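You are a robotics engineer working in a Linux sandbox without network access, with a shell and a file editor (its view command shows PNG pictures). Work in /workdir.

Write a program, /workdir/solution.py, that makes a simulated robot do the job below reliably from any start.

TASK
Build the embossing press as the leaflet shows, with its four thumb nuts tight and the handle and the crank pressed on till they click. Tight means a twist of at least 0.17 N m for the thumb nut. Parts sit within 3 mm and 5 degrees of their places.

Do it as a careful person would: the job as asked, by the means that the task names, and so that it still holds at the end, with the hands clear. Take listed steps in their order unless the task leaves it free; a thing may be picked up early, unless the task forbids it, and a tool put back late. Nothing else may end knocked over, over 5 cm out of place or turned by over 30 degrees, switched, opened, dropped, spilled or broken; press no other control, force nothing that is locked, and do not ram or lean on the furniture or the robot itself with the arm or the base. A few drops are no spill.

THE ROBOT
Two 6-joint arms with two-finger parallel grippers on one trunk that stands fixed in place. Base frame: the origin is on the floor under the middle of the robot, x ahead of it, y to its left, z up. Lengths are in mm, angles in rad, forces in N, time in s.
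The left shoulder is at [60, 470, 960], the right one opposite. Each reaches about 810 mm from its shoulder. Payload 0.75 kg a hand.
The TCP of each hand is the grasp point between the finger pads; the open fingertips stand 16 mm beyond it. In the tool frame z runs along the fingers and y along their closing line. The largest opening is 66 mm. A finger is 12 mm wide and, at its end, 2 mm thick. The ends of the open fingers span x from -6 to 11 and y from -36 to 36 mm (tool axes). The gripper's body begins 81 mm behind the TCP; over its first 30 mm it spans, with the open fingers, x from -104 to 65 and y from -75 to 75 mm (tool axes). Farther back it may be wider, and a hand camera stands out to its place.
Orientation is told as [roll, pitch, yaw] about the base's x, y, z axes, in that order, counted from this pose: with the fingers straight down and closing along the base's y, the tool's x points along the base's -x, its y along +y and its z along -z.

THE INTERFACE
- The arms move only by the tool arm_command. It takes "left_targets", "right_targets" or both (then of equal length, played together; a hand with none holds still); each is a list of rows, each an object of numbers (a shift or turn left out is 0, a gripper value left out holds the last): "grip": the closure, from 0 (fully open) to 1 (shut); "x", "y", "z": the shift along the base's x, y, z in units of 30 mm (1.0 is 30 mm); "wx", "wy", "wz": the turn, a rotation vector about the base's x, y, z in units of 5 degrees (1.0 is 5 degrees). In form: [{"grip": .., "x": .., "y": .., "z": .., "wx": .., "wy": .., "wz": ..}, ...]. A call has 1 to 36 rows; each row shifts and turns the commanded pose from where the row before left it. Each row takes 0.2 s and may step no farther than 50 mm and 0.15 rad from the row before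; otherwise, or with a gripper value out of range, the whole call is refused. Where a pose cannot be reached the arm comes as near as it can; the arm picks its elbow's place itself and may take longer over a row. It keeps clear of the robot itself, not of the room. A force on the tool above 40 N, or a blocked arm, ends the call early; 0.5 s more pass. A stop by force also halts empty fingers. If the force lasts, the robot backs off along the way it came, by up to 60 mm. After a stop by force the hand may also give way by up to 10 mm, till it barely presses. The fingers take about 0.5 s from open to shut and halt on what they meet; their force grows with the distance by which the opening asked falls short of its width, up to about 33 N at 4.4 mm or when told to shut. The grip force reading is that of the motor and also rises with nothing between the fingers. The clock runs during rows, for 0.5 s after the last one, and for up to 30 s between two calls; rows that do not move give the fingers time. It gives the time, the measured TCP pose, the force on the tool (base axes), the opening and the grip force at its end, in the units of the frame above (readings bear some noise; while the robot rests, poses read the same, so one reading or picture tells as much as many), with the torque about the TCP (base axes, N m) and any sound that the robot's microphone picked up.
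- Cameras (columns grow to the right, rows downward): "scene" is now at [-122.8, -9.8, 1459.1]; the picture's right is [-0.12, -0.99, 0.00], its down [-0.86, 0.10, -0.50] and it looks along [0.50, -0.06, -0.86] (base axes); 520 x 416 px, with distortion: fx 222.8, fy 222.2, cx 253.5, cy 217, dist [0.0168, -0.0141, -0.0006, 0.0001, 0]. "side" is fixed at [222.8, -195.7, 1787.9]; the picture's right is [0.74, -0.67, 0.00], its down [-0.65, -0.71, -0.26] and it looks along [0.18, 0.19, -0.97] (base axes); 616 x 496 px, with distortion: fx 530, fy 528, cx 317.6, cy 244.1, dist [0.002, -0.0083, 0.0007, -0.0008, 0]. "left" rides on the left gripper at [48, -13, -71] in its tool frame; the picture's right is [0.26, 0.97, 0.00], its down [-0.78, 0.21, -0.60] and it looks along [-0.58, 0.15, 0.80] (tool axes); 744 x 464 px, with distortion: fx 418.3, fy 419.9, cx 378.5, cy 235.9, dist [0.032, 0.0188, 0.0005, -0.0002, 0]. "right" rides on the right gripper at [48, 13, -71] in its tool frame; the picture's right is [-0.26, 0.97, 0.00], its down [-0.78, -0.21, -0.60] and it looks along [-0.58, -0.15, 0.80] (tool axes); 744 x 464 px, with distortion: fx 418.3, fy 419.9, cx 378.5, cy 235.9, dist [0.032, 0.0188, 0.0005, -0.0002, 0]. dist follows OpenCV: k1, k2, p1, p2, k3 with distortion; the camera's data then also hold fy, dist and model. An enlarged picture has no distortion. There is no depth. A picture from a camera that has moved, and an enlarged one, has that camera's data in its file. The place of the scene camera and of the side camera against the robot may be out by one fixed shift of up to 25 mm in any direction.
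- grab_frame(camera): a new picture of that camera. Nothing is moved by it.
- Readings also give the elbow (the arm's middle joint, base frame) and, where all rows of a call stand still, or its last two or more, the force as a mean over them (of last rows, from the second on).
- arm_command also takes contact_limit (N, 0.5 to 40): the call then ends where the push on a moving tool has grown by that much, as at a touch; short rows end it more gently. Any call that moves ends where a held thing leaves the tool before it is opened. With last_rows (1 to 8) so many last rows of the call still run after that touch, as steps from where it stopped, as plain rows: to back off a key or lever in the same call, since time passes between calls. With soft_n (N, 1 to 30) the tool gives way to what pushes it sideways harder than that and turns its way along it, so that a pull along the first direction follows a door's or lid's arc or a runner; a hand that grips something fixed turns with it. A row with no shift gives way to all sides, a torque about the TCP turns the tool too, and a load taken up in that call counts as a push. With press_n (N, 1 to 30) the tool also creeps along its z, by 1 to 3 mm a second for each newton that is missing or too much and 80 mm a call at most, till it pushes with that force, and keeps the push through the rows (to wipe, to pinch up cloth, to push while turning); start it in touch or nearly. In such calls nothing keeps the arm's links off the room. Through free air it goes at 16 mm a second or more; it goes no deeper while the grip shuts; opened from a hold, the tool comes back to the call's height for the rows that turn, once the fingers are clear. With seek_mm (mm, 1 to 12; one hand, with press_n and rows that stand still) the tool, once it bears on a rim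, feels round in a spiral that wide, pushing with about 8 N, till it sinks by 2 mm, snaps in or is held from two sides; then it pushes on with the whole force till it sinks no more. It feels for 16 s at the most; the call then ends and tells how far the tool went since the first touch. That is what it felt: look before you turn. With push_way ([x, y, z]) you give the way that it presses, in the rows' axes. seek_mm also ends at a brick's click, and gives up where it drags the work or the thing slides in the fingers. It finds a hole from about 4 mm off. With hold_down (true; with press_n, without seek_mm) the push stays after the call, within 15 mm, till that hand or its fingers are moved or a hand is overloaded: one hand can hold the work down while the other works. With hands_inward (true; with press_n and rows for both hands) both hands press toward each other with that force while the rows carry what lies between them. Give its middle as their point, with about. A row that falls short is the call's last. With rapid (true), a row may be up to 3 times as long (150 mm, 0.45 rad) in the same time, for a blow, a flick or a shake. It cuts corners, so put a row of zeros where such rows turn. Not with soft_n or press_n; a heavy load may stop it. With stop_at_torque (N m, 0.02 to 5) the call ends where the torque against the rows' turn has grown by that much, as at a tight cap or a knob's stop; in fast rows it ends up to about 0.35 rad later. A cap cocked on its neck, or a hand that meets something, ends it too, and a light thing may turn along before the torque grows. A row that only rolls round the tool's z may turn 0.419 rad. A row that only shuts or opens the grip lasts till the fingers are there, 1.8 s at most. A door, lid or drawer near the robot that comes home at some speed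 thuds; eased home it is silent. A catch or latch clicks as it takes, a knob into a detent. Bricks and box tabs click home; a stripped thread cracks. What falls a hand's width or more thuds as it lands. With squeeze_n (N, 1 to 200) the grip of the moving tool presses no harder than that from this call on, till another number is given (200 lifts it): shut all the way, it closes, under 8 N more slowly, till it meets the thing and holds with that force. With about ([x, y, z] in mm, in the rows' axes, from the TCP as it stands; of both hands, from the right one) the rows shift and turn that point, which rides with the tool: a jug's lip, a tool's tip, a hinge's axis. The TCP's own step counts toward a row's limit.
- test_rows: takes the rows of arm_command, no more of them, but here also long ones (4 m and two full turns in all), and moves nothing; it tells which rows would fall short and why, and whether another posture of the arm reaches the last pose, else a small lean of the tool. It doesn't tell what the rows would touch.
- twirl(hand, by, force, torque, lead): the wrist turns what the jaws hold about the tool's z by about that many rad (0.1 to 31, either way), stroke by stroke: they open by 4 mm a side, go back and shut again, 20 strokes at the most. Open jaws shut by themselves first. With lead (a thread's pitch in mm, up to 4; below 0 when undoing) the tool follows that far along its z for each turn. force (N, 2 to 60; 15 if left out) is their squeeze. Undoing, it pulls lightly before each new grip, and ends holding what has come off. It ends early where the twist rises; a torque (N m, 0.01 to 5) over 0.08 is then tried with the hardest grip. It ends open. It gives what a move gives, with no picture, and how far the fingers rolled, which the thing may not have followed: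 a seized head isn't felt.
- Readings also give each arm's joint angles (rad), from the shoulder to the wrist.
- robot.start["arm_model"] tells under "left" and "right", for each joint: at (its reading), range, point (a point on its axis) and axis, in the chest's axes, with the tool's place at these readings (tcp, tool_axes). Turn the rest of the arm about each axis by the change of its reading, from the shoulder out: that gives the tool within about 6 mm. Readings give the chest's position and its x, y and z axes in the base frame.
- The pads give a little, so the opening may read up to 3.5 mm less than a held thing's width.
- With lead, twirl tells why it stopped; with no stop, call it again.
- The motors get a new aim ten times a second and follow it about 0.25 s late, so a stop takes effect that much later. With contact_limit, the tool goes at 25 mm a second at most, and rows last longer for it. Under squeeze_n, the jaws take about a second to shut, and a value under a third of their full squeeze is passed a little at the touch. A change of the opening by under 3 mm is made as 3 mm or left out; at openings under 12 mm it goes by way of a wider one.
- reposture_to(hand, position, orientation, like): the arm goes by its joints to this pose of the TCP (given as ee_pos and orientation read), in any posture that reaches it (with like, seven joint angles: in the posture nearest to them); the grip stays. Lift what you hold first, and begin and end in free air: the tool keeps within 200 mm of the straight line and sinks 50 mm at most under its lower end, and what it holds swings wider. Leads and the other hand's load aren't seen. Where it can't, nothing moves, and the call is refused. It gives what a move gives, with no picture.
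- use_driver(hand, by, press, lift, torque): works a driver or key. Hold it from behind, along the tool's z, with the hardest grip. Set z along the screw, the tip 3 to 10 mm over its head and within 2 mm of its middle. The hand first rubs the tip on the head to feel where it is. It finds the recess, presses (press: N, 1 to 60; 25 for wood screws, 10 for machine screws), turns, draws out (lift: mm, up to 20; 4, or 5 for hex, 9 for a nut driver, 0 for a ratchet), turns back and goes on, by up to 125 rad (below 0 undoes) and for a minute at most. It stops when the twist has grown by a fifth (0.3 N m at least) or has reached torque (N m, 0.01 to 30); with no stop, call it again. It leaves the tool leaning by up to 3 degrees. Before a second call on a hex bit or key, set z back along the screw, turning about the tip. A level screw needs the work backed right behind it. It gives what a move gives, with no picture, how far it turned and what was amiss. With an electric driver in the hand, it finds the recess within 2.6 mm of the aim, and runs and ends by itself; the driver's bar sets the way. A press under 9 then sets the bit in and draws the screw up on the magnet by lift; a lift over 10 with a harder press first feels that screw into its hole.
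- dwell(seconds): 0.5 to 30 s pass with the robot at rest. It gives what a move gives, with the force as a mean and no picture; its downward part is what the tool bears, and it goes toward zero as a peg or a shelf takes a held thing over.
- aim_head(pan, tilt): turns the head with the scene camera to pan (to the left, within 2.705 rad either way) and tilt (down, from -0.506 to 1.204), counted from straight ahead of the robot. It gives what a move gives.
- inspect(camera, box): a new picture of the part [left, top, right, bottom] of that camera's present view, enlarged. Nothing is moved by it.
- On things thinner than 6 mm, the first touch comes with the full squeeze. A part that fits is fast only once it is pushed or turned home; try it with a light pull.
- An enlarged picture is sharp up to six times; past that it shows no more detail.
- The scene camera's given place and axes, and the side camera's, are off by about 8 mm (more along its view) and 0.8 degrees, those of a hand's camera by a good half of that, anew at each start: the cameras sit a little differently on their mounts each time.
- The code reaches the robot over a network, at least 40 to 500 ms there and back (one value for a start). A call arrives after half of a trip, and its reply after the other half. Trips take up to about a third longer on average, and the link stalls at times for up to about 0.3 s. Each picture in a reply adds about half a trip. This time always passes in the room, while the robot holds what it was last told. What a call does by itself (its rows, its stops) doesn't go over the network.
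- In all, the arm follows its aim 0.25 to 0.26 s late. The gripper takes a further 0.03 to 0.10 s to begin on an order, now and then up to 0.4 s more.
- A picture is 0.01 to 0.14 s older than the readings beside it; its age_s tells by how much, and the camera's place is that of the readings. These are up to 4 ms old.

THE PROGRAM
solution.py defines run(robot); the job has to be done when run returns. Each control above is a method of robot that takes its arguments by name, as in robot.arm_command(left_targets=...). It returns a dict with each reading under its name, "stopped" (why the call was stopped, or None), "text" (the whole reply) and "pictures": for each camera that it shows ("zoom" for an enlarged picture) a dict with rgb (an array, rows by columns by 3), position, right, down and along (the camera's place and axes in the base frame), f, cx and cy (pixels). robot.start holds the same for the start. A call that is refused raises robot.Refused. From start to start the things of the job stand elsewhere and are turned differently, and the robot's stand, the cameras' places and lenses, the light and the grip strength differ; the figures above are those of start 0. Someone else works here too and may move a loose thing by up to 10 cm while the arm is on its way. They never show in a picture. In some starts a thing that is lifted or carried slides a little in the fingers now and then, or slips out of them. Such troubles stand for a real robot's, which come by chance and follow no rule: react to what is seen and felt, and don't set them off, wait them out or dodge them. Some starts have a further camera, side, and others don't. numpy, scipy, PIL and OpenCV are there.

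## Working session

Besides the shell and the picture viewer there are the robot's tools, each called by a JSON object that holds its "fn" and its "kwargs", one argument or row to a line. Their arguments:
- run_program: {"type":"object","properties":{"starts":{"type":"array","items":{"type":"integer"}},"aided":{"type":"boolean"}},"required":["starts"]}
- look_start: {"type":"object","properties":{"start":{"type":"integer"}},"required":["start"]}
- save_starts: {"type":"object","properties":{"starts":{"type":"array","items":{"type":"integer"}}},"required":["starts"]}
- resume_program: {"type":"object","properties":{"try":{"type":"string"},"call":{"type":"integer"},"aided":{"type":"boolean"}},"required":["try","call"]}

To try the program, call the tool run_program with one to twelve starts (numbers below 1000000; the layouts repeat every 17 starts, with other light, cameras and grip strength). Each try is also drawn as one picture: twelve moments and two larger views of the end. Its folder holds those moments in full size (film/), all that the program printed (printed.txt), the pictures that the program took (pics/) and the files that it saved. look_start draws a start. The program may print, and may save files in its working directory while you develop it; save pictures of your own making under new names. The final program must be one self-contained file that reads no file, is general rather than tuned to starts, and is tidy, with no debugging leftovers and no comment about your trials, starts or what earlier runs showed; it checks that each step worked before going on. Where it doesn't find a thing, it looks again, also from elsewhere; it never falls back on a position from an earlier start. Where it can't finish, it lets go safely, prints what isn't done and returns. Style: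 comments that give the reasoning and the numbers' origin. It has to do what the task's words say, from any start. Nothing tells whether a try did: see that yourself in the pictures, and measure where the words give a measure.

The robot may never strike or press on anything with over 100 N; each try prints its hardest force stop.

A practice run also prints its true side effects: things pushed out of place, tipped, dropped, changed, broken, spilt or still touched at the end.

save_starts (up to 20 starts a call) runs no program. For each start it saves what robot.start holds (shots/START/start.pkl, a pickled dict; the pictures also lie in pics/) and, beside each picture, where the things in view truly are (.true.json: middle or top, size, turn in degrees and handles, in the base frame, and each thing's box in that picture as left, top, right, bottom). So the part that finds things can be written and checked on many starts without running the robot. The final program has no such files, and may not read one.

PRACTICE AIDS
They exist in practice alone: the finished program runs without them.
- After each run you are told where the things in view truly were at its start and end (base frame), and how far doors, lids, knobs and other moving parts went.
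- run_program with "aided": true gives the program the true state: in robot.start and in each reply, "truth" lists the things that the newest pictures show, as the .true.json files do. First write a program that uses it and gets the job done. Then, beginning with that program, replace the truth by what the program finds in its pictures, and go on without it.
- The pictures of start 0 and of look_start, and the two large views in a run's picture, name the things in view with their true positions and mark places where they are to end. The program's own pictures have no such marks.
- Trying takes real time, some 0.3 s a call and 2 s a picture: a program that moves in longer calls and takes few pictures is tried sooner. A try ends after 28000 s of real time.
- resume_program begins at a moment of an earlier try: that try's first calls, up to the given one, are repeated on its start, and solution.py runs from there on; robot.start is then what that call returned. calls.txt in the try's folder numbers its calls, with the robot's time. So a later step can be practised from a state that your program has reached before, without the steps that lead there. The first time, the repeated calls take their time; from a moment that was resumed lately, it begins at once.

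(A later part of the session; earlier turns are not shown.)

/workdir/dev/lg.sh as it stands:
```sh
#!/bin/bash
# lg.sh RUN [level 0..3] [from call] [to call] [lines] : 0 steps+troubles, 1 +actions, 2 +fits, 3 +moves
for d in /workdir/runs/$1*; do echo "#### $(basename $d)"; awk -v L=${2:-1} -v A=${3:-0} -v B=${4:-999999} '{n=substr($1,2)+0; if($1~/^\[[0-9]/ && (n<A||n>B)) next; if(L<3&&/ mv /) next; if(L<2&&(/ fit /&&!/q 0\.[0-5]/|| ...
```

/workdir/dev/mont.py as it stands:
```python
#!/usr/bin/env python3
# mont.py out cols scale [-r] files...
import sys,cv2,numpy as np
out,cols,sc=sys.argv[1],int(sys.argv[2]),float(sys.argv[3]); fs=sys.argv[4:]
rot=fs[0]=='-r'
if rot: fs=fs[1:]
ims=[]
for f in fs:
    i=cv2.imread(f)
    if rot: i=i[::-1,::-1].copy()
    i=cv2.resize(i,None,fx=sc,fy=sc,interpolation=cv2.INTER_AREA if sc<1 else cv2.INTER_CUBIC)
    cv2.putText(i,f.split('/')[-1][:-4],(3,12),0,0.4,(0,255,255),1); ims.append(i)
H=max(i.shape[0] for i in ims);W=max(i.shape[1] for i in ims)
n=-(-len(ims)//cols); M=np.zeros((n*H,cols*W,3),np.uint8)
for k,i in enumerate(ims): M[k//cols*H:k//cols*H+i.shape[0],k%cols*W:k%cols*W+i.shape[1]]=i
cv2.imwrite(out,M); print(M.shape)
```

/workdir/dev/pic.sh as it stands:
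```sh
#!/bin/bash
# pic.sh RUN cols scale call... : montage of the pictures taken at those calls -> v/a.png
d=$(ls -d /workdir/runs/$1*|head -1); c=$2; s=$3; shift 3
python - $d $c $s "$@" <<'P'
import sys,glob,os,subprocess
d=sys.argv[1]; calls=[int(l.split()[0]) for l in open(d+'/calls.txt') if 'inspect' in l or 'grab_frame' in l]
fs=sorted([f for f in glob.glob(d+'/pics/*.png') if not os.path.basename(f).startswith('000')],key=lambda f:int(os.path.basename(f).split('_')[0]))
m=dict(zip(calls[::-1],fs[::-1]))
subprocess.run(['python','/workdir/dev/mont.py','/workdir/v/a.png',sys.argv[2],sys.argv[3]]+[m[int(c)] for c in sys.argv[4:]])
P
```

View /workdir/v/a.png

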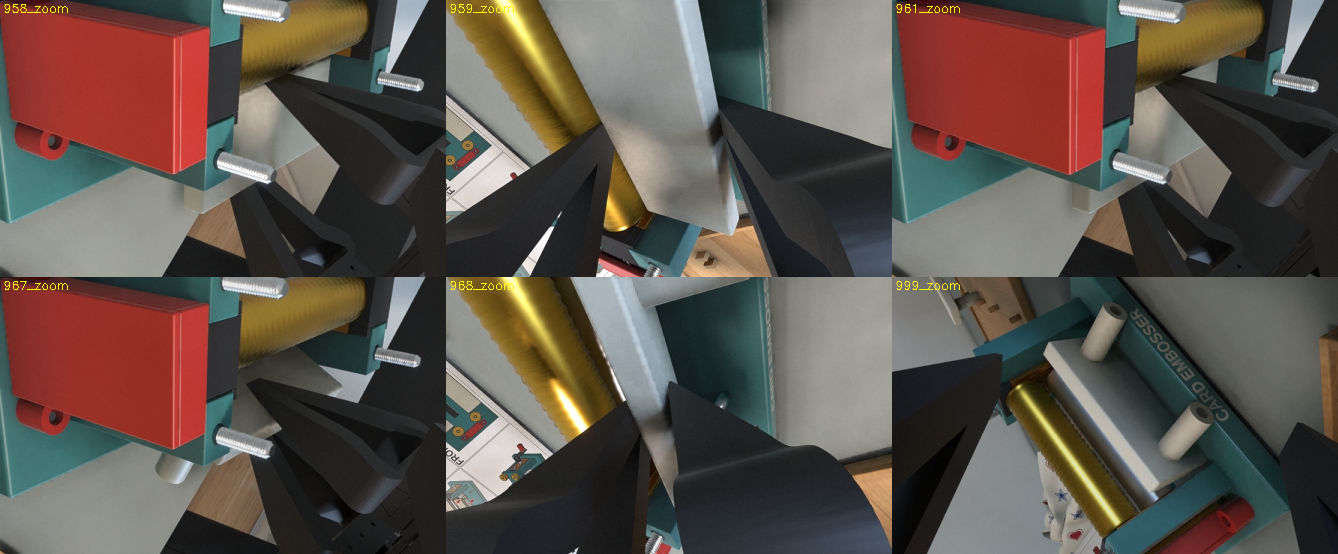

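```bash
cd /workdir && F="s/ study True rel//; s/ room/ r/; s/ h [-0-9.]* tilt/ t/; s/ tw.*//"; dev/lg.sh 043_start3 2 36 45 60 | sed "$F" | cut -c1-150; dev/lg.sh 043_start3 3 570 620 70 | sed "$F" | cut -c1-130; python dev/mont.py v/a.png 3 0.6 $(ls runs/043_start3/o/0{58,59,6}*block* | head -6)
```

```text
#### 043_start3
[36 100s] == STEP 1 clear_bench None cpu 34
[36 100s] take block17 left lean 15 sw 0 at [377.7 89 754] r 8.3
[38 104s] fit l block q 0.15 n 261 d [1.2 8.4 -0.7 0.1 0.1 -0.2]
[38 104s] fit l block q 0.26 n 202 d [0.8 -19.3 6.8 13.5 6.7 -0.3]
[38 104s] !! TROUBLE the block isn't where it should be @ clear_bench>fetch>take>close_on>lose
[40 107s] refind block17 [377.7 89 754]
[42 111s] fit s block q 0.15 n 265 d [-0 0.3 0 -0 0 -0]
[43 111s] search block ['1.53@[326 56]']
[43 111s] found [325.6 56.2 754] up [0 -0 1]
[43 111s] take block17 left lean 0 sw 0 at [325.6 56.2 754] r 10.0
[45 117s] fit l block q 0.97 n 182 d [0.1 0.7 -0.7 0.1 0.1 0.2]
#### 043_start3
[574 900s] fit l block q 0.91 n 117 d [2.2 -0.4 -0.2 -0.1 -0.1 -0.4]
[575 902s] mv l 4 free [1.2 -0.3 0.6 0.2 0 -0.2] F[-3 2 1] w37.0
[576 905s] mv l 8 free [1.6 -1.4 0.5 -0.1 0 0.2] F[-2 2 2] w37.0
[577 906s] mv l 1 free [0.1 -0.2 -0.4 -0.1 -0.1 0.2] F[0 -1 1] w37.0
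[578 907s] shut want 23.2 F[1 -1 5] w22.8 miss [-0.7 0.2 -0.6 0.1 -0.1 0.1]
[579 910s] mv l 7 [-0.9 0.3 -0.5 -0.1 0.2 0.3] F[0 0 -4] w22.8
[580 910s] fit l block q 0.94 n 148 d [-0.4 0.1 -0.5 -0.2 0.8 -0.3]
[580 910s] insert left lean 16
[581 912s] ! arm_command stopped in row 5 (left hand): the held thing left the tool; the commanded pose is now the measured one st
[581 912s] !! TROUBLE stopped in row 5 (left hand): the held thing left the tool; the commanded pose is now the measured one @ mou
[582 913s] mv l 1 [0.9 -0.3 1.3 0 -0.1 0] F[-1 -0 -2] w0.0
[582 913s] let_go left F[-1 -0 -2] w0.0
[583 914s] mv l 1 [1.7 -0.1 1.6 0.1 -0.4 0.3] F[2 -1 -2] w0.0
[585 918s] mv l 6 [3.5 -2.4 9.1 -0.9 -1.2 -0.2] F[0 1 -3] w6.0
[586 919s] mv l 3 free [2.9 -2.3 9.1 -0.9 -1.4 0] F[1 -0 -4] w6.0
[588 922s] mv r 1 [0.8 0.4 3 0 -0.4 -0] F[4 1 -1] w66.0
[589 927s] mv r 20 free [2.1 1.9 12.5 -1.1 -0.6 0.9] F[3 5 1] w66.0
[590 928s] OFF right q [59.1 16.9 91.3 -4.9 70.7 14] d [-0.5 0 2.5 1.1 -3 0.1] F[0 1 -0] w66.0
[591 933s] mv l 10 free [-0.5 0.6 -0.2 1.2 0.2 0.2] F[-2 2 1] w66.0
[594 934s] fit l base q 0.67 n 110 d [-0.4 0.1 -0.3 0.1 -0.1 -0.1]
[594 934s] fit l base q 0.69 n 111 d [-0.4 1.5 0.1 -0.2 0 0.1]
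[594 934s] fit l frame q 0.91 n 209 d [0.2 -0.1 -0 -0 -0 -0]
[594 934s] fit l block q 0.36 n 158 d [1.9 -0.7 0 0.1 0.3 -0.3]
[594 934s] fit l block q 0.43 n 140 d [0 0.3 -11.4 5.6 1.9 -2.6]
[594 934s] fit l block q 0.57 n 197 d [40.1 -6.5 38.4 15.9 1 -8.6]
[594 934s] fit r base q 0.88 n 317 d [-0.4 0.6 0.1 -0 -0 0.1]
[594 934s] fit r frame q 0.82 n 224 d [0.1 -0.1 -0.1 -0 -0 0.1]
[594 934s] fit r block q 0.25 n 257 d [-3.7 5.5 1.4 -0 -0 -0.2]
[594 934s] fit r block q 0.35 n 205 d [-7.2 7.2 -7.4 -10.2 -16.6 -3]
[594 934s] fit r block q 0.66 n 46 d [-16.4 -0.1 -50.9 -17.7 -17.7 5.1]
[594 934s] [-9.3 22.6 -12.5] t 17.0 yaw 0.1 F[1 1 -2] w66.0
[594 934s] take block15 right lean 12 sw 0 at [364.7 -85.1 790.4] r -1.0
[595 942s] mv r 21 free [-0.3 -0.9 0.7 -0.3 0.2 -0.1] F[0 1 2] w66.0
[596 942s] fit r block q 0.63 n 80 d [-8.2 -3.9 1 6.3 9.6 -0.1]
[596 942s] fit r block q 0.56 n 134 d [-12.6 -1.7 3.8 -3.5 -0.8 -2]
[597 946s] mv r 8 free [0.5 0.2 -0.4 0.2 -0.6 0] F[1 0 2] w37.0
[598 948s] mv r 7 free [0.8 -0.3 0 0.1 -0.2 -0.2] F[-2 -3 1] w37.0
[599 949s] mv r 1 free [0.6 0.4 0.9 0.2 -0.1 0.2] F[-0 -2 2] w37.0
[600 950s] mv r 1 free [0.7 0.3 0.6 0.2 -0.1 0.2] F[1 1 2] w37.0
[601 951s] !! TROUBLE the fingers missed the block @ mount>fetch>take>close_on
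[602 952s] mv l 1 [0 0 0 0 0 0] F[-0 1 -0] w66.0
[603 953s] mv r 1 [-0.1 -0.2 0.1 -0 0 0.2] F[2 2 -1] w16.9
[603 953s] let_go right F[2 2 -1] w16.9
[604 954s] mv r 1 [0 0 0 0 0 0] F[2 3 -1] w16.9
[606 958s] mv r 6 [-0.5 0.4 -2.6 0 0.2 -0] F[4 5 -4] w24.4
[607 959s] mv r 4 free [0.8 0.1 0.2 -0.2 0.2 -0.1] F[2 2 -2] w23.9
[609 965s] mv r 19 free [-1.2 -0.1 -0.4 -0.3 0.1 0.1] F[0 0 2] w66.0
[610 967s] mv l 3 free [0.2 0.5 0.2 -0 0 -0] F[2 -2 1] w66.0
[612 967s] fit l base q 0.68 n 117 d [-0.9 -0.5 0.2 -0 -0 -0.1]
[612 967s] fit l base q 0.68 n 117 d [-0.8 0.2 0.5 -0.2 0 -0.2]
[612 967s] fit l frame q 0.87 n 233 d [0.7 -0.8 -0.2 -0 -0 -0.2]
[612 967s] fit l block q 0.38 n 154 d [-3 11.8 -1.6 -0.1 0.4 0.5]
[612 967s] fit l block q 0.52 n 106 d [-3.4 4.7 -5 10.7 -3.9 -5.4]
[612 967s] fit l block q 0.55 n 167 d [19.8 -11.6 42.8 9.9 4.2 15.8]
[612 967s] fit r base q 0.88 n 319 d [-0.2 1.5 2 0.2 -0 -0.2]
[612 967s] fit r frame q 0.79 n 235 d [0.2 0.4 -0.2 0 -0 -0.1]
[612 967s] fit r block q 0.55 n 159 d [-3.2 -4.8 -1.2 0.4 0.5 -1.8]
[612 967s] fit r block q 0.68 n 142 d [-2.3 -3 -7 0.6 4.6 1]
[612 967s] fit r block q 0.61 n 74 d [0.8 1.3 -3.9 12.6 -4.1 1.4]
[612 967s] [0.3 17.1 -16.8] t 7.0 yaw -1.0 F[-0 0 2] w66.0
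[612 967s] take block15 right lean 12 sw 0 at [358 -91.5 786.7] r 0.6
[613 974s] mv r 19 free [0.3 -0 0.2 0.1 -0.2 -0.2] F[0 0 2] w66.0
[614 974s] fit r block q 0.54 n 91 d [-1.1 0.8 1.5 0.3 0.1 -0.1]
[614 974s] fit r block q 0.64 n 154 d [-8.2 3.5 -0.8 -10.1 -3.1 -1.6]
[614 974s] !! TROUBLE the block lies otherwise than it seemed @ mount>fetch>take>close_on
[614 974s] == FAILED the block lies otherwise than it seemed
[615 976s] mv l 1 [0 0 0 0 -0 -0] F[-1 2 -1] w66.0
[616 977s] mv r 1 [-0.5 -0.5 -0.1 -0.1 0.1 -0.1] F[-1 -3 -1] w66.0
[617 982s] mv l 19 free [-0.9 1.4 2.1 0 -0.6 0.3] F[3 -0 2] w66.0
[619 993s] mv r 30 free [-0.1 0.2 2.2 0.2 -0.4 0.2] F[4 1 2] w66.0
(554, 1338, 3)
```

View /workdir/v/a.png

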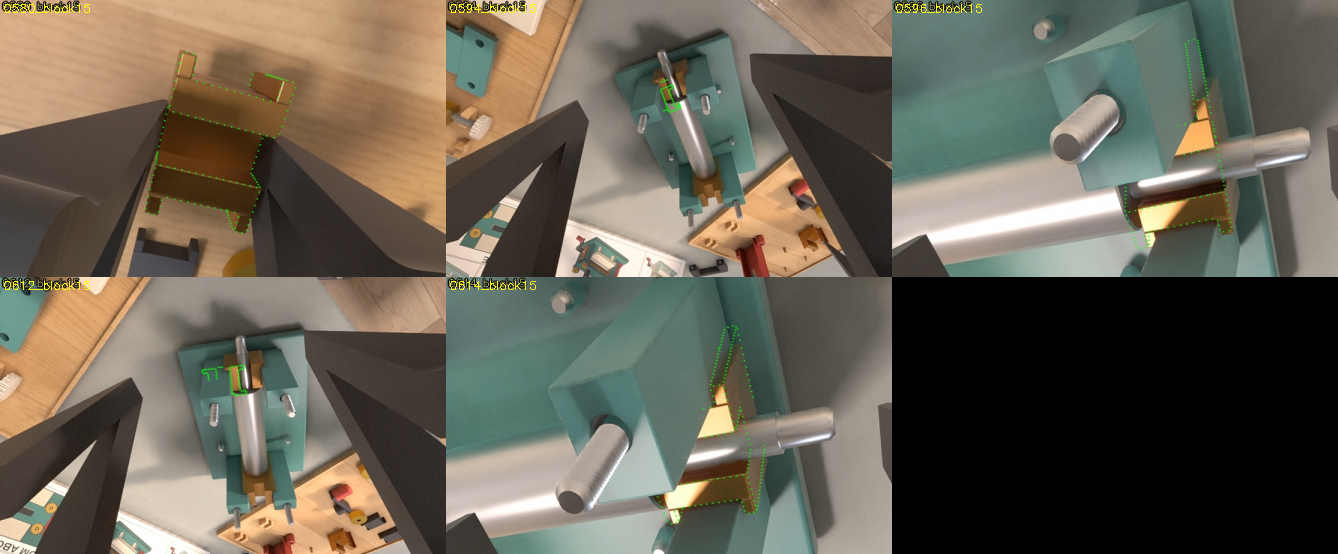

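```bash
cd /workdir && F="s/ study True rel//; s/ room/ r/; s/ h [-0-9.]* tilt/ t/; s/ tw.*//"; dev/lg.sh 043_start2 3 722 745 70 | grep -v "fit . [bf]" | sed "$F" | cut -c1-110;  dev/lg.sh 043_start2 3 794 815 70 | grep -v "fit . [bf]" | sed "$F" | cut -c1-110; dev/pic.sh 043_start2 3 0.6 726 733 734 797 804 805
```

```text
#### 043_start2
[722 1107s] mv l 1 free [0 0.3 0.1 0 0.1 0] F[-2 4 -0] w21.9
[724 1107s] fit r pad q 0.90 n 119 d [-0.5 -0.1 0 -0 0.2 -0.1]
[724 1107s] fit l pad q 0.86 n 117 d [0.1 0 0.1 -0 -0 -0]
[724 1107s] [0.1 -0.3 15.4] t 0.3 yaw -0.0 F[-2 4 -0] w21.9
[725 1110s] mv l 5 [-0.1 0.3 2.5 -0 -0 -0.1] F[-2 2 0] w21.9
[727 1110s] fit r pad q 0.91 n 93 d [0.1 0.3 -0.7 0.2 0.1 0.1]
[727 1110s] fit l pad q 0.84 n 99 d [0 0.1 0.1 -0.1 -0 -0]
[727 1110s] [-0.7 -0.1 5.7] t 0.1 yaw -0.1 F[-2 2 0] w21.9
[727 1110s] let_go left F[-2 2 0] w21.9
[728 1113s] mv l 1 [0 0.3 1.9 0.1 0.1 0] F[-2 3 -1] w21.9
[730 1116s] mv l 5 [1.6 -1.5 3.2 -0.2 0 0.1] F[5 -5 -2] w29.1
[731 1117s] mv l 3 free [1.5 0 0.4 -0.2 -0 0] F[3 -4 -2] w29.1
[734 1119s] fit r pad q 0.82 n 80 d [-0 0.8 0.2 0.1 -0 -0]
[734 1119s] fit l pad q 0.62 n 104 d [0.1 -0.2 0.2 -0 -0.1 -0.1]
[734 1119s] fit l pad q 0.71 n 110 d [0.2 -0.4 2.3 -2.2 -4 -0.5]
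[734 1119s] [-0.5 -0 2.5] t 4.5 yaw -0.5 F[-1 0 -2] w66.0
[734 1119s] !! TROUBLE the pad doesn't sit @ mount
[735 1121s] mv l 1 [-0.2 0.3 2.2 0.1 0.1 -0.1] F[-2 3 -1] w66.0
[736 1122s] mv r 1 [-0 0 0.2 0 0 0] F[-6 -2 -1] w66.0
[737 1126s] mv l 15 free [-2.1 -2.5 2.2 -0.2 -0.4 -0.2] F[3 -1 2] w66.0
[738 1131s] mv r 18 free [-1.4 0.1 -3.6 -0.1 0.2 0.2] F[6 8 0] w66.0
[739 1136s] mv l 20 free [2.1 2.8 -0.2 0.1 -0.3 0.1] F[-4 2 1] w66.0
[741 1136s] fit l pad q 0.68 n 98 d [0.5 -0 -1.3 0.6 1.7 0.5]
[741 1136s] fit l pad q 0.86 n 93 d [0.5 -0.5 -2 1 3.6 2]
[741 1136s] fit r pad q 0.82 n 107 d [-0.2 0 0 0.3 0.3 -0.9]
[741 1136s] [-0.4 0.2 0.5] t 0.8 yaw 0.6 F[4 7 1] w66.0
[741 1136s] == STEP 12 mount pad cpu 119
[741 1136s] take pad23 left lean 22 sw 0 at [386.8 206.2 751] r 3.5
[742 1144s] mv l 28 free [1 0.9 -2.1 -0 0.3 -0.3] F[4 -1 -2] w66.0
[743 1144s] fit l pad q 0.98 n 95 d [0.9 -1.1 0.1 -0.1 -0.1 -0.2]
[744 1147s] mv l 4 free [0 0.3 -0.1 -0.1 0.2 0.1] F[1 -0 1] w37.1
[745 1149s] mv l 8 free [1.6 -0.4 0.1 -0.2 -0 0.1] F[-2 1 2] w37.1
#### 043_start2
[794 1223s] mv l 1 free [0.7 -0.1 2.2 -0 -0 0.2] F[0 -1 1] w21.9
[795 1224s] mv l 1 free [-0 0.3 0.8 0 0 -0.1] F[2 -3 1] w21.9
[796 1226s] mv l 5 [-0 -0.5 0.6 -0.1 0.1 -0.2] F[2 -1 1] w21.9
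[798 1226s] fit r pad q 0.90 n 94 d [-0.2 0.2 -1.1 0.2 0.1 -0.1]
[798 1226s] fit l pad q 0.81 n 92 d [0 0 -0.1 -0 0 -0]
[798 1226s] [0.4 -0.1 3.4] t 0.2 yaw -0.3 F[2 -1 1] w21.9
[798 1226s] let_go left F[2 -1 1] w21.9
[799 1228s] mv l 1 [0.2 -0.2 1.4 -0 0 -0] F[-1 -1 -1] w21.9
[801 1232s] mv l 6 [-0.2 0.6 -5.4 0.3 0.2 0.1] F[4 -10 -1] w29.1
[802 1234s] mv l 4 free [1 1 -4.7 0.2 0.1 0.2] F[3 -8 -1] w29.1
[805 1235s] fit r pad q 0.81 n 89 d [0.2 0.7 0.2 0.3 -0.1 -0.9]
[805 1235s] fit l pad q 0.60 n 81 d [0.1 -0 0.1 -0 0.1 0]
[805 1235s] fit l pad q 0.86 n 86 d [0.6 -0.5 1.7 -1.6 2.2 0.4]
[805 1235s] [-0.6 0.4 1.9] t 2.6 yaw -0.4 F[4 -9 -0] w66.0
[805 1235s] !! TROUBLE the pad doesn't sit @ mount
[806 1238s] mv l 1 [0.5 -0.5 0.2 -0.2 -0.2 0.1] F[1 -2 0] w66.0
[807 1239s] mv r 1 [-0 -0 -0.1 -0 0 -0] F[2 1 -1] w66.0
[809 1250s] mv l 24 free [0 0.4 2.6 -0.1 -0.6 -0] F[4 -2 0] w66.0
[810 1254s] mv r 15 free [1.9 -2.9 1.8 -0.3 -0.3 -0.2] F[0 -1 -2] w66.0
[811 1260s] mv l 18 free [-1 1.1 -2.4 -0.1 0.3 -0.1] F[-3 4 1] w66.0
[813 1260s] fit l pad q 0.82 n 106 d [0.5 0 -1.2 0.8 -2.2 0]
[813 1260s] fit r pad q 0.85 n 131 d [-0.2 -0.7 -0.3 -0 0 0]
[813 1260s] [-0.2 0.4 0.5] t 0.5 yaw -0.3 F[0 -2 -2] w66.0
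[813 1260s] == STEP 13 mount guard cpu 125
[813 1260s] take guard7 left lean 5 sw 0 at [560.7 174.2 778] r 19.0
[814 1269s] mv l 33 free [0.2 -1.1 1.9 0.1 -0.8 0.3] F[-6 2 0] w66.0
[815 1269s] fit l guard q 0.58 n 313 d [-5.5 0.5 0 -0 0.2 0]
[815 1269s] fit l guard q 0.84 n 315 d [-6 -1.3 6.8 -0.2 0.1 0.7]
(554, 1338, 3)
```

View /workdir/v/a.png

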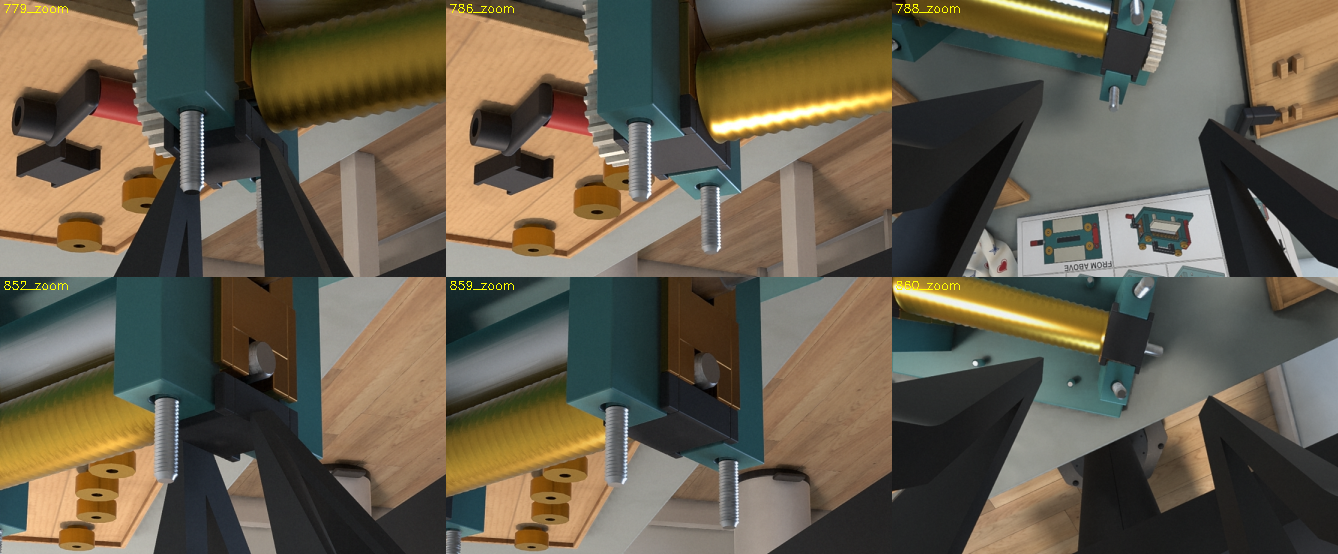

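```bash
cd /workdir && wc -l src/*.py && cat src/a_geom.py src/b_shapes.py
```

```text
   231 src/a_geom.py
   133 src/b_shapes.py
   321 src/c_vision.py
    71 src/d_chain.py
   106 src/e_belief.py
   180 src/f_arm.py
    87 src/g_sight.py
   129 src/h_survey.py
   287 src/i_plan.py
   284 src/j_hands.py
   133 src/k_base.py
   174 src/l_fit.py
   202 src/m_job.py
  2338 total
import functools
import itertools
from contextlib import suppress

import cv2
import numpy as np
from scipy.spatial import ConvexHull
from scipy.spatial.transform import Rotation

# ----------------------------------------------------------------------------------------------
# Poses: 4 x 4 matrices in mm. A "step" is a shift and a rotation vector, both in the outer axes,
# the turn being about the pose's own origin.
# ----------------------------------------------------------------------------------------------

X, Y, Z = np.eye(3)
DEG = np.pi / 180


def rot(vector):
    return cv2.Rodrigues(np.asarray(vector, float))[0]


def rotvec(matrix):
    return Rotation.from_matrix(matrix[:3, :3]).as_rotvec()


def norm(v):
    return np.sqrt((np.asarray(v, float) ** 2).sum(-1))


def unit(v):
    return np.asarray(v, float) / np.maximum(norm(v), 1e-9)[..., None]


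def wrap(angle, period=2 * np.pi):
    return (angle + period / 2) % period - period / 2


def pose(position=(0, 0, 0), axes=None):
    T = np.eye(4)
    T[:3, 3] = position
    if axes is not None:
        T[:3, :3] = axes
    return T


def flat_pose(x, y, z, yaw=0.0):
    return pose((x, y, z), rot(Z * yaw))


def turn(vector):
    return pose(axes=rot(vector))


def yaw_of(T):
    return np.arctan2(T[1, 0], T[0, 0])


def inv(T):
    return pose(-T[:3, :3].T @ T[:3, 3], T[:3, :3].T)


def apply(T, points):
    return np.asarray(points, float) @ T[:3, :3].T + T[:3, 3]


def shifted(T, shift):
    return pose(T[:3, 3] + shift, T[:3, :3])


def stepped(T, step):
    return pose(T[:3, 3] + step[:3], rot(step[3:]) @ T[:3, :3])


def step_between(A, B):
    return np.r_[B[:3, 3] - A[:3, 3], rotvec(B[:3, :3] @ A[:3, :3].T)]


def skew(v):
    return np.array([[0, -v[2], v[1]], [v[2], 0, -v[0]], [-v[1], v[0], 0]])


def spread(xy, z, tilt, yaw):
    """Covariance of a step from standard deviations in mm and degrees."""
    return np.diag(np.array([xy, xy, z, tilt * DEG, tilt * DEG, yaw * DEG]) ** 2)


def in_axes(R, cov):
    """The covariance of a step, after its axes have been turned by R."""
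    both = np.kron(np.eye(2), R[:3, :3])
    return both @ cov @ both.T


# ----------------------------------------------------------------------------------------------
# Shapes: unions of convex solids, which give edges to look for, hide edges, and collide.
# ----------------------------------------------------------------------------------------------

class Solid:
    """A convex solid: bounding planes (outward normal, offset), and samples of its edges.

    An edge sample is [point, tangent, normal 1, normal 2, radius]. The point lies on the axis of
    the edge's rounding, so the side of a rod is just an edge with no faces and a large radius.
    """

    def __init__(self, planes, edges, corners, colour):
        self.planes = np.asarray(planes, float)
        self.edges = np.asarray(edges, float).reshape(-1, 13)
        self.corners = np.asarray(corners, float)
        self.colour = colour
        self.middle = self.corners.mean(0)
        self.reach = norm(self.corners - self.middle).max()

    def moved(self, T):
        R = T[:3, :3]
        normals = self.planes[:, :3] @ R.T
        edges = self.edges.copy()
        edges[:, :12] = (edges[:, :12].reshape(-1, 3) @ R.T).reshape(-1, 12)
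        edges[:, :3] += T[:3, 3]
        return Solid(np.c_[normals, self.planes[:, 3] + normals @ T[:3, 3]], edges,
                     apply(T, self.corners), self.colour)


def line_samples(a, b, n1, n2, radius, pitch):
    count = max(1, int(round(norm(b - a) / pitch)))
    return [np.r_[a + (b - a) * (i + 0.5) / count, unit(b - a), n1, n2, radius] for i in range(count)]


def ring_samples(centre, axis, radius, is_hole, pitch):
    """The rim of a rod or of a hole in a face whose normal is axis. A hole shows only with its face."""
    u = np.roll(axis, 1)
    v = np.cross(axis, u)
    count = max(12, int(2 * np.pi * radius / pitch))
    spokes = [u * np.cos(a) + v * np.sin(a) for a in (np.arange(count) + 0.5) * 2 * np.pi / count]
    return [np.r_[centre + radius * s, np.cross(axis, s), axis, axis if is_hole else s, 0] for s in spokes]


def box(xs, ys, zs, colour, rounding=0.2, holes=(), pitch=2.0):
    """A box with rounded edges; holes are (x, y, radius) and go through it along z."""
    lo, hi = np.sort(np.array([xs, ys, zs], float), axis=1).T
    ends = np.array([lo + rounding, hi - rounding])
    edges = []
    for along, i, j in itertools.product(range(3), (0, 1), (0, 1)):
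        first, second = (along + 1) % 3, (along + 2) % 3
        a, b = ends.copy()
        a[first] = b[first] = ends[i, first]
        a[second] = b[second] = ends[j, second]
        edges += line_samples(a, b, np.eye(3)[first] * (2 * i - 1), np.eye(3)[second] * (2 * j - 1), rounding, pitch)
    for x, y, radius in holes:
        edges += ring_samples(np.array([x, y, hi[2]]), Z, radius, True, 1.2)
        edges += ring_samples(np.array([x, y, lo[2]]), -Z, radius, True, 1.2)
    planes = np.r_[np.c_[np.eye(3), hi], np.c_[-np.eye(3), -lo]]
    return Solid(planes, edges, list(itertools.product(*zip(lo, hi))), colour)


def rod(axis, through, span, radius, colour, bevel=(0, 0), bore=0, pitch=2.0):
    """A round rod along one of the part's axes; its two ends may be bevelled, and it may be bored."""
    ends = [np.asarray(through, float) + axis * s for s in span]
    edges = []
    for end, way, cut in zip(ends, (-axis, axis), bevel):
        edges += ring_samples(end, way, radius - cut, False, 0.75 * pitch)
        if bore:
            edges += ring_samples(end, way, bore, True, 1.2)
    a, b = ends[0] + axis * bevel[0], ends[1] - axis * bevel[1]
    none = np.zeros(3)
    edges += line_samples(a, b, none, none, radius, pitch) + line_samples(b, a, none, none, radius, pitch)
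    u = np.roll(axis, 1)
    spokes = [u * np.cos(k * np.pi / 6) + np.cross(axis, u) * np.sin(k * np.pi / 6) for k in range(12)]
    planes = [np.r_[s, s @ ends[0] + radius] for s in spokes]
    planes += [np.r_[-axis, -axis @ ends[0]], np.r_[axis, axis @ ends[1]]]
    return Solid(planes, edges, [end + radius * s for end in ends for s in spokes], colour)


def hull(corners, colour, pitch=1.5):
    corners = np.asarray(corners, float)
    faces = ConvexHull(corners)
    edges = []
    for i, neighbours in enumerate(faces.neighbors):
        for j in neighbours[neighbours > i]:
            n1, n2 = faces.equations[i, :3], faces.equations[j, :3]
            if n1 @ n2 < 0.97:
                a, b = corners[np.intersect1d(faces.simplices[i], faces.simplices[j])]
                edges += line_samples(a, b, n1, n2, 0, pitch)
    return Solid(np.unique(faces.equations.round(5), axis=0) * [1, 1, 1, -1], edges, corners, colour)


def depth_in(solids, points):
    """How deep each point lies in the union; outside it is minus the distance, underrated at corners."""
    depth = np.full(len(points), -1e3)
    for solid in solids:
        depth = np.maximum(depth, (solid.planes[:, 3] - points @ solid.planes[:, :3].T).min(1))
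    return depth


def hidden(solids, points, eye, owners=None, margin=-0.15):
    """Which points have a solid between them and the eye. A point's own solid doesn't count."""
    result = np.zeros(len(points), bool)
    rays = eye - points
    lengths = norm(rays)
    rays = rays / lengths[:, None]
    for index, solid in enumerate(solids):
        offset = solid.middle - points
        nearest = np.clip((offset * rays).sum(1), 0, lengths)
        near = (norm(offset - nearest[:, None] * rays) < solid.reach + margin) & ~result
        if owners is not None:
            near &= owners != index
        if not near.any():
            continue
        room = solid.planes[:, 3] + margin - points[near] @ solid.planes[:, :3].T
        rate = rays[near] @ solid.planes[:, :3].T
        rate[np.abs(rate) < 1e-9] = 1e-9
        meet = room / rate
        enter = np.maximum(np.where(rate < 0, meet, -1e9).max(1), 0.5)
        leave = np.minimum(np.where(rate > 0, meet, 1e9).min(1), lengths[near])
        result[near] = enter < leave
    return result


def joined(*solids):
    """One part from several solids: edges that lie in a seam or inside it are dropped."""
    for solid in solids:
        e = solid.edges
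        others = [s for s in solids if s is not solid]
        keep = np.ones(len(e), bool)
        for out, back in ((e[:, 6:9], e[:, 9:12]), (e[:, 9:12], e[:, 6:9])):
            keep &= depth_in(others, e[:, :3] + out * (e[:, 12:] + 0.4) + back * (e[:, 12:] - 0.4)) < 0
        solid.edges = e[keep | ((e[:, 6:9] == e[:, 9:12]).all(1))]
    return list(solids)


def placed(solids, T):
    return [solid.moved(T) for solid in solids]


# ----------------------------------------------------------------------------------------------
# The kit. Sizes (mm) were measured on the parts in enlarged pictures. Every part's own axes are
# those it has in the press: x along the rollers toward the crank, z up, the origin under its
# middle (rollers and crank: on the axis).
# ----------------------------------------------------------------------------------------------

SIDES = (-1, 1)
PAIRS = list(itertools.product(SIDES, SIDES))
ORIGIN = np.zeros(3)
STUD_X, STUD_Y, STUD_TOP = 66.0, 26.0, 110.0
PLATE_TOP, PIN_TOP = 16.0, 26.3
FEED_X, FEED_Y, GUARD_X, GUARD_Y = 36.0, 39.0, -88.2, 28.0
FRAME_HEIGHT, SILL, BLOCK_HEIGHT, AXLE = 73.0, 6.0, 28.0, 22.3
TRAY_FLOOR = 6.0


def guide_lips(height, colour):
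    return [box((a * 8.7, a * 11.6), (b * 12.5, b * 17), (0, height), colour, pitch=1.5) for a, b in PAIRS]


def roller(colour, radius, end):
    return [rod(X, ORIGIN, (-54, 54), radius, colour), rod(X, ORIGIN, (-80, -54), 5, "steel"),
            rod(X, ORIGIN, (54, end), 5, "steel"), rod(X, ORIGIN, (-88, -80), 15, "white")]


def tray(*holders):
    return joined(box((-155, 155), (-130, 130), (0, TRAY_FLOOR), "wood", pitch=5),
                  *[box((a * 151, a * 155), (-130, 130), (TRAY_FLOOR, 10), "wood", pitch=4) for a in SIDES],
                  *[box((-151, 151), (b * 126, b * 130), (TRAY_FLOOR, 10), "wood", pitch=4) for b in SIDES], *holders)


SHAPES = {
    "base": joined(
        box((-102, 84), (-62, 62), (2, PLATE_TOP), "teal", 2.0, pitch=3), box((-80, 60), (-40, 40), (0, 2), "teal", pitch=80),
        *[rod(Z, (a * STUD_X, b * STUD_Y, 0), (PLATE_TOP, STUD_TOP), 2.5, "steel", (0, 0.8), pitch=3)
          for a, b in PAIRS],
        *[rod(Z, (a * FEED_X, b * FEED_Y, 0), (PLATE_TOP, PIN_TOP), 2.3, "steel", (0, 0.8)) for a, b in PAIRS],
        *[rod(Z, (GUARD_X, b * GUARD_Y, 0), (PLATE_TOP, PIN_TOP), 2.3, "steel", (0, 0.8)) for b in SIDES]),
    "frame": joined(
        *[box((-8, 8), (b * 13.2, b * 36), (0, FRAME_HEIGHT), "teal", 0.05, [(0, b * STUD_Y, 3.3)]) for b in SIDES],
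        box((-8, 8), (-13.2, 13.2), (0, SILL), "teal", 0.05)),
    "block": joined(
        box((-11.6, 11.6), (-5.6, 5.6), (0, 17.3), "bronze", pitch=1.5),
        *[box((-11.6, 11.6), (b * 5.6, b * 12.5), (0, BLOCK_HEIGHT), "bronze", pitch=1.5) for b in SIDES],
        *guide_lips(BLOCK_HEIGHT, "bronze")),
    "pad": joined(box((-11.6, 11.6), (-12.5, 12.5), (0, 10), "black", pitch=1.5), *guide_lips(10, "black")),
    "steel roller": joined(*roller("steel", 13.5, 83), rod(X, ORIGIN, (83, 99), 4, "steel", (0, 1))),
    "brass roller": joined(*roller("brass", 13.2, 80)),
    "guard": joined(
        box((-8.5, -5.5), (-20.5, 20.5), (0, 76), "red", 0.6),
        box((-5.5, 8.5), (-20.5, 20.5), (74, 76), "red", 0.6),
        *[box((-5.5, 8.5), (b * 18.5, b * 20.5), (0, 74), "red", 0.6) for b in SIDES],
        *[rod(Z, (-0.5, b * GUARD_Y, 0), (0, 14), 7, "red", bore=3.3) for b in SIDES]),
    "feed plate": joined(
        box((-50, 50), (-22, 22), (31, 41), "white", 1.0),
        *[rod(Z, (a * FEED_X, 0, 0), (0, 31), 7, "white", bore=3.3) for a in SIDES]),
    "bridge": joined(
        box((-52, 52), (-22, 22), (0, 8), "teal", holes=[(a * 30, 0, 3.4) for a in SIDES]),
        *[box((a * 52, a * 78), (-36, 36), (0, 8), "teal", holes=[(a * STUD_X, b * STUD_Y, 3.5) for b in SIDES])
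          for a in SIDES]),
    "nut": joined(rod(Z, ORIGIN, (4, 14), 12.2, "yellow", bore=3.3, pitch=1.5), rod(Z, ORIGIN, (0, 4), 6, "yellow")),
    "handle": joined(
        box((-38.2, 38.2), (-7, 7), (21.3, 31), "black", 2.5),
        *[box((a * 22.2, a * 37.8), (-7, 7), (0, 23.3), "black", 1.2) for a in SIDES],
        *[rod(Z, (a * 30, 0, 0), (-6.5, 0), 2.8, "black", (0.3, 0)) for a in SIDES]),
    "crank": joined(
        rod(X, ORIGIN, (0, 14.2), 8, "black", bore=4.3),
        box((14.2, 20.2), (-7.8, 7.8), (-41, 8), "black", 2),
        rod(X, (0, 0, -33), (20.2, 44.2), 7.8, "red", (0, 1.5))),
    "tray": tray(),
    "small parts' tray": tray(*[box((x - 6, x + 6), (b * 3.5 - 93, b * 8.5 - 93), (TRAY_FLOOR, 13), "wood")
                                for x in (68, 128) for b in SIDES]),
    "leaflet": placed([box((0, 3), (-210, 210), (0, 310), "white", pitch=8)], turn(Y * 32 * DEG)),
    "table": [box((0, 700), (-400, 400), (-25, 0), "steel", pitch=8)],     # its origin is on the near edge
}
KIT = {"frame": 2, "guard": 1, "bridge": 1, "feed plate": 2, "brass roller": 1, "steel roller": 1, "crank": 1,
       "block": 4, "nut": 4, "handle": 1, "pad": 2}       # tall and plain ones first, as they hide the others

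# Which of a part's directions can be up when it lies by itself; the first are those in which it is laid out.
RESTS = {"frame": [Z, X, Y, -Z], "block": [Z, -Z, X, Y], "pad": [Z, X, Y], "nut": [Z, -Z, X],
         "crank": [Y, -Y, (0.92, 0, 0.4)], "guard": [Z, X, -X, (0, 0.98, 0.2), (0, -0.98, 0.2)],
         "feed plate": [Z, -Z, (0, 0.9, 0.42)], "handle": [Y, Z, -Z]}
# The turns after which a part is as before.
HALF_TURNS = [np.eye(4), turn(Z * np.pi)]
LIKE = {"tray": HALF_TURNS, "frame": HALF_TURNS, "block": HALF_TURNS, "pad": HALF_TURNS, "feed plate": HALF_TURNS,
        "bridge": HALF_TURNS, "handle": HALF_TURNS, "nut": [turn(Z * k * np.pi / 6) for k in range(12)]}


def corners_of(solids):
    return np.concatenate([s.corners for s in solids])


def middle_of(solids):
    corners = corners_of(solids)
    return (corners.min(0) + corners.max(0)) / 2


def resting(kind, up, place, yaw):
    """The pose of a part that lies with that direction up, its middle over the place."""
    axis = np.cross(up, Z)
    R = rot(Z * yaw) @ rot((unit(axis) if axis.any() else X) * np.arccos(unit(up)[2]))
    corners = corners_of(SHAPES[kind]) @ R.T
    low, high = corners.min(0), corners.max(0)
    return pose(place - np.r_[(low + high)[:2] / 2, low[2]], R)


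TIP = 16.0      # the fingertips stand this far beyond the TCP


def finger(side):
    """A shut finger in the tool's axes, as the hand camera shows it: a wedge, its knuckle and its foot."""
    wedge = [(-1.3, 0.1, TIP), (8.6, 0.1, TIP), (-1.3, 2.05, TIP), (8.6, 2.05, TIP),
             (-26.7, 7.1, -56.7), (23.5, 7.1, -56.4), (-26.7, 18.3, -56.7), (23.5, 32.4, -56.4)]
    knuckle = [(16.3 + 11.3 * np.cos(a), y, -50.5 + 11.3 * np.sin(a))
               for a in np.linspace(-0.9, 1.3, 6) for y in (6.7, 26.5)] + [(3, 6.7, -66), (3, 26.5, -66)]
    foot = box((-30, 28), (side * 7, side * 35), (-81, -58), "black")
    return [hull(np.array(corners) * (1, side, 1), "black") for corners in (wedge, knuckle)] + [foot]


FINGERS = {side: finger(side) for side in SIDES}


@functools.cache
def fingers(opening):
    return [s for side in SIDES for s in placed(FINGERS[side], pose(Y * side * opening / 2))]


# The rest of a hand: the fingers' rail, the housings on both sides, and the wrist.
PALM = [box((-40, 40), (-75, 75), (-125, -81), "black"),
        box((-104, -30), (-26, 26), (-150, -70), "black"), box((25, 68), (-35, 35), (-115, -64), "black"),
        box((-45, 45), (-45, 45), (-235, -125), "black")]
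```

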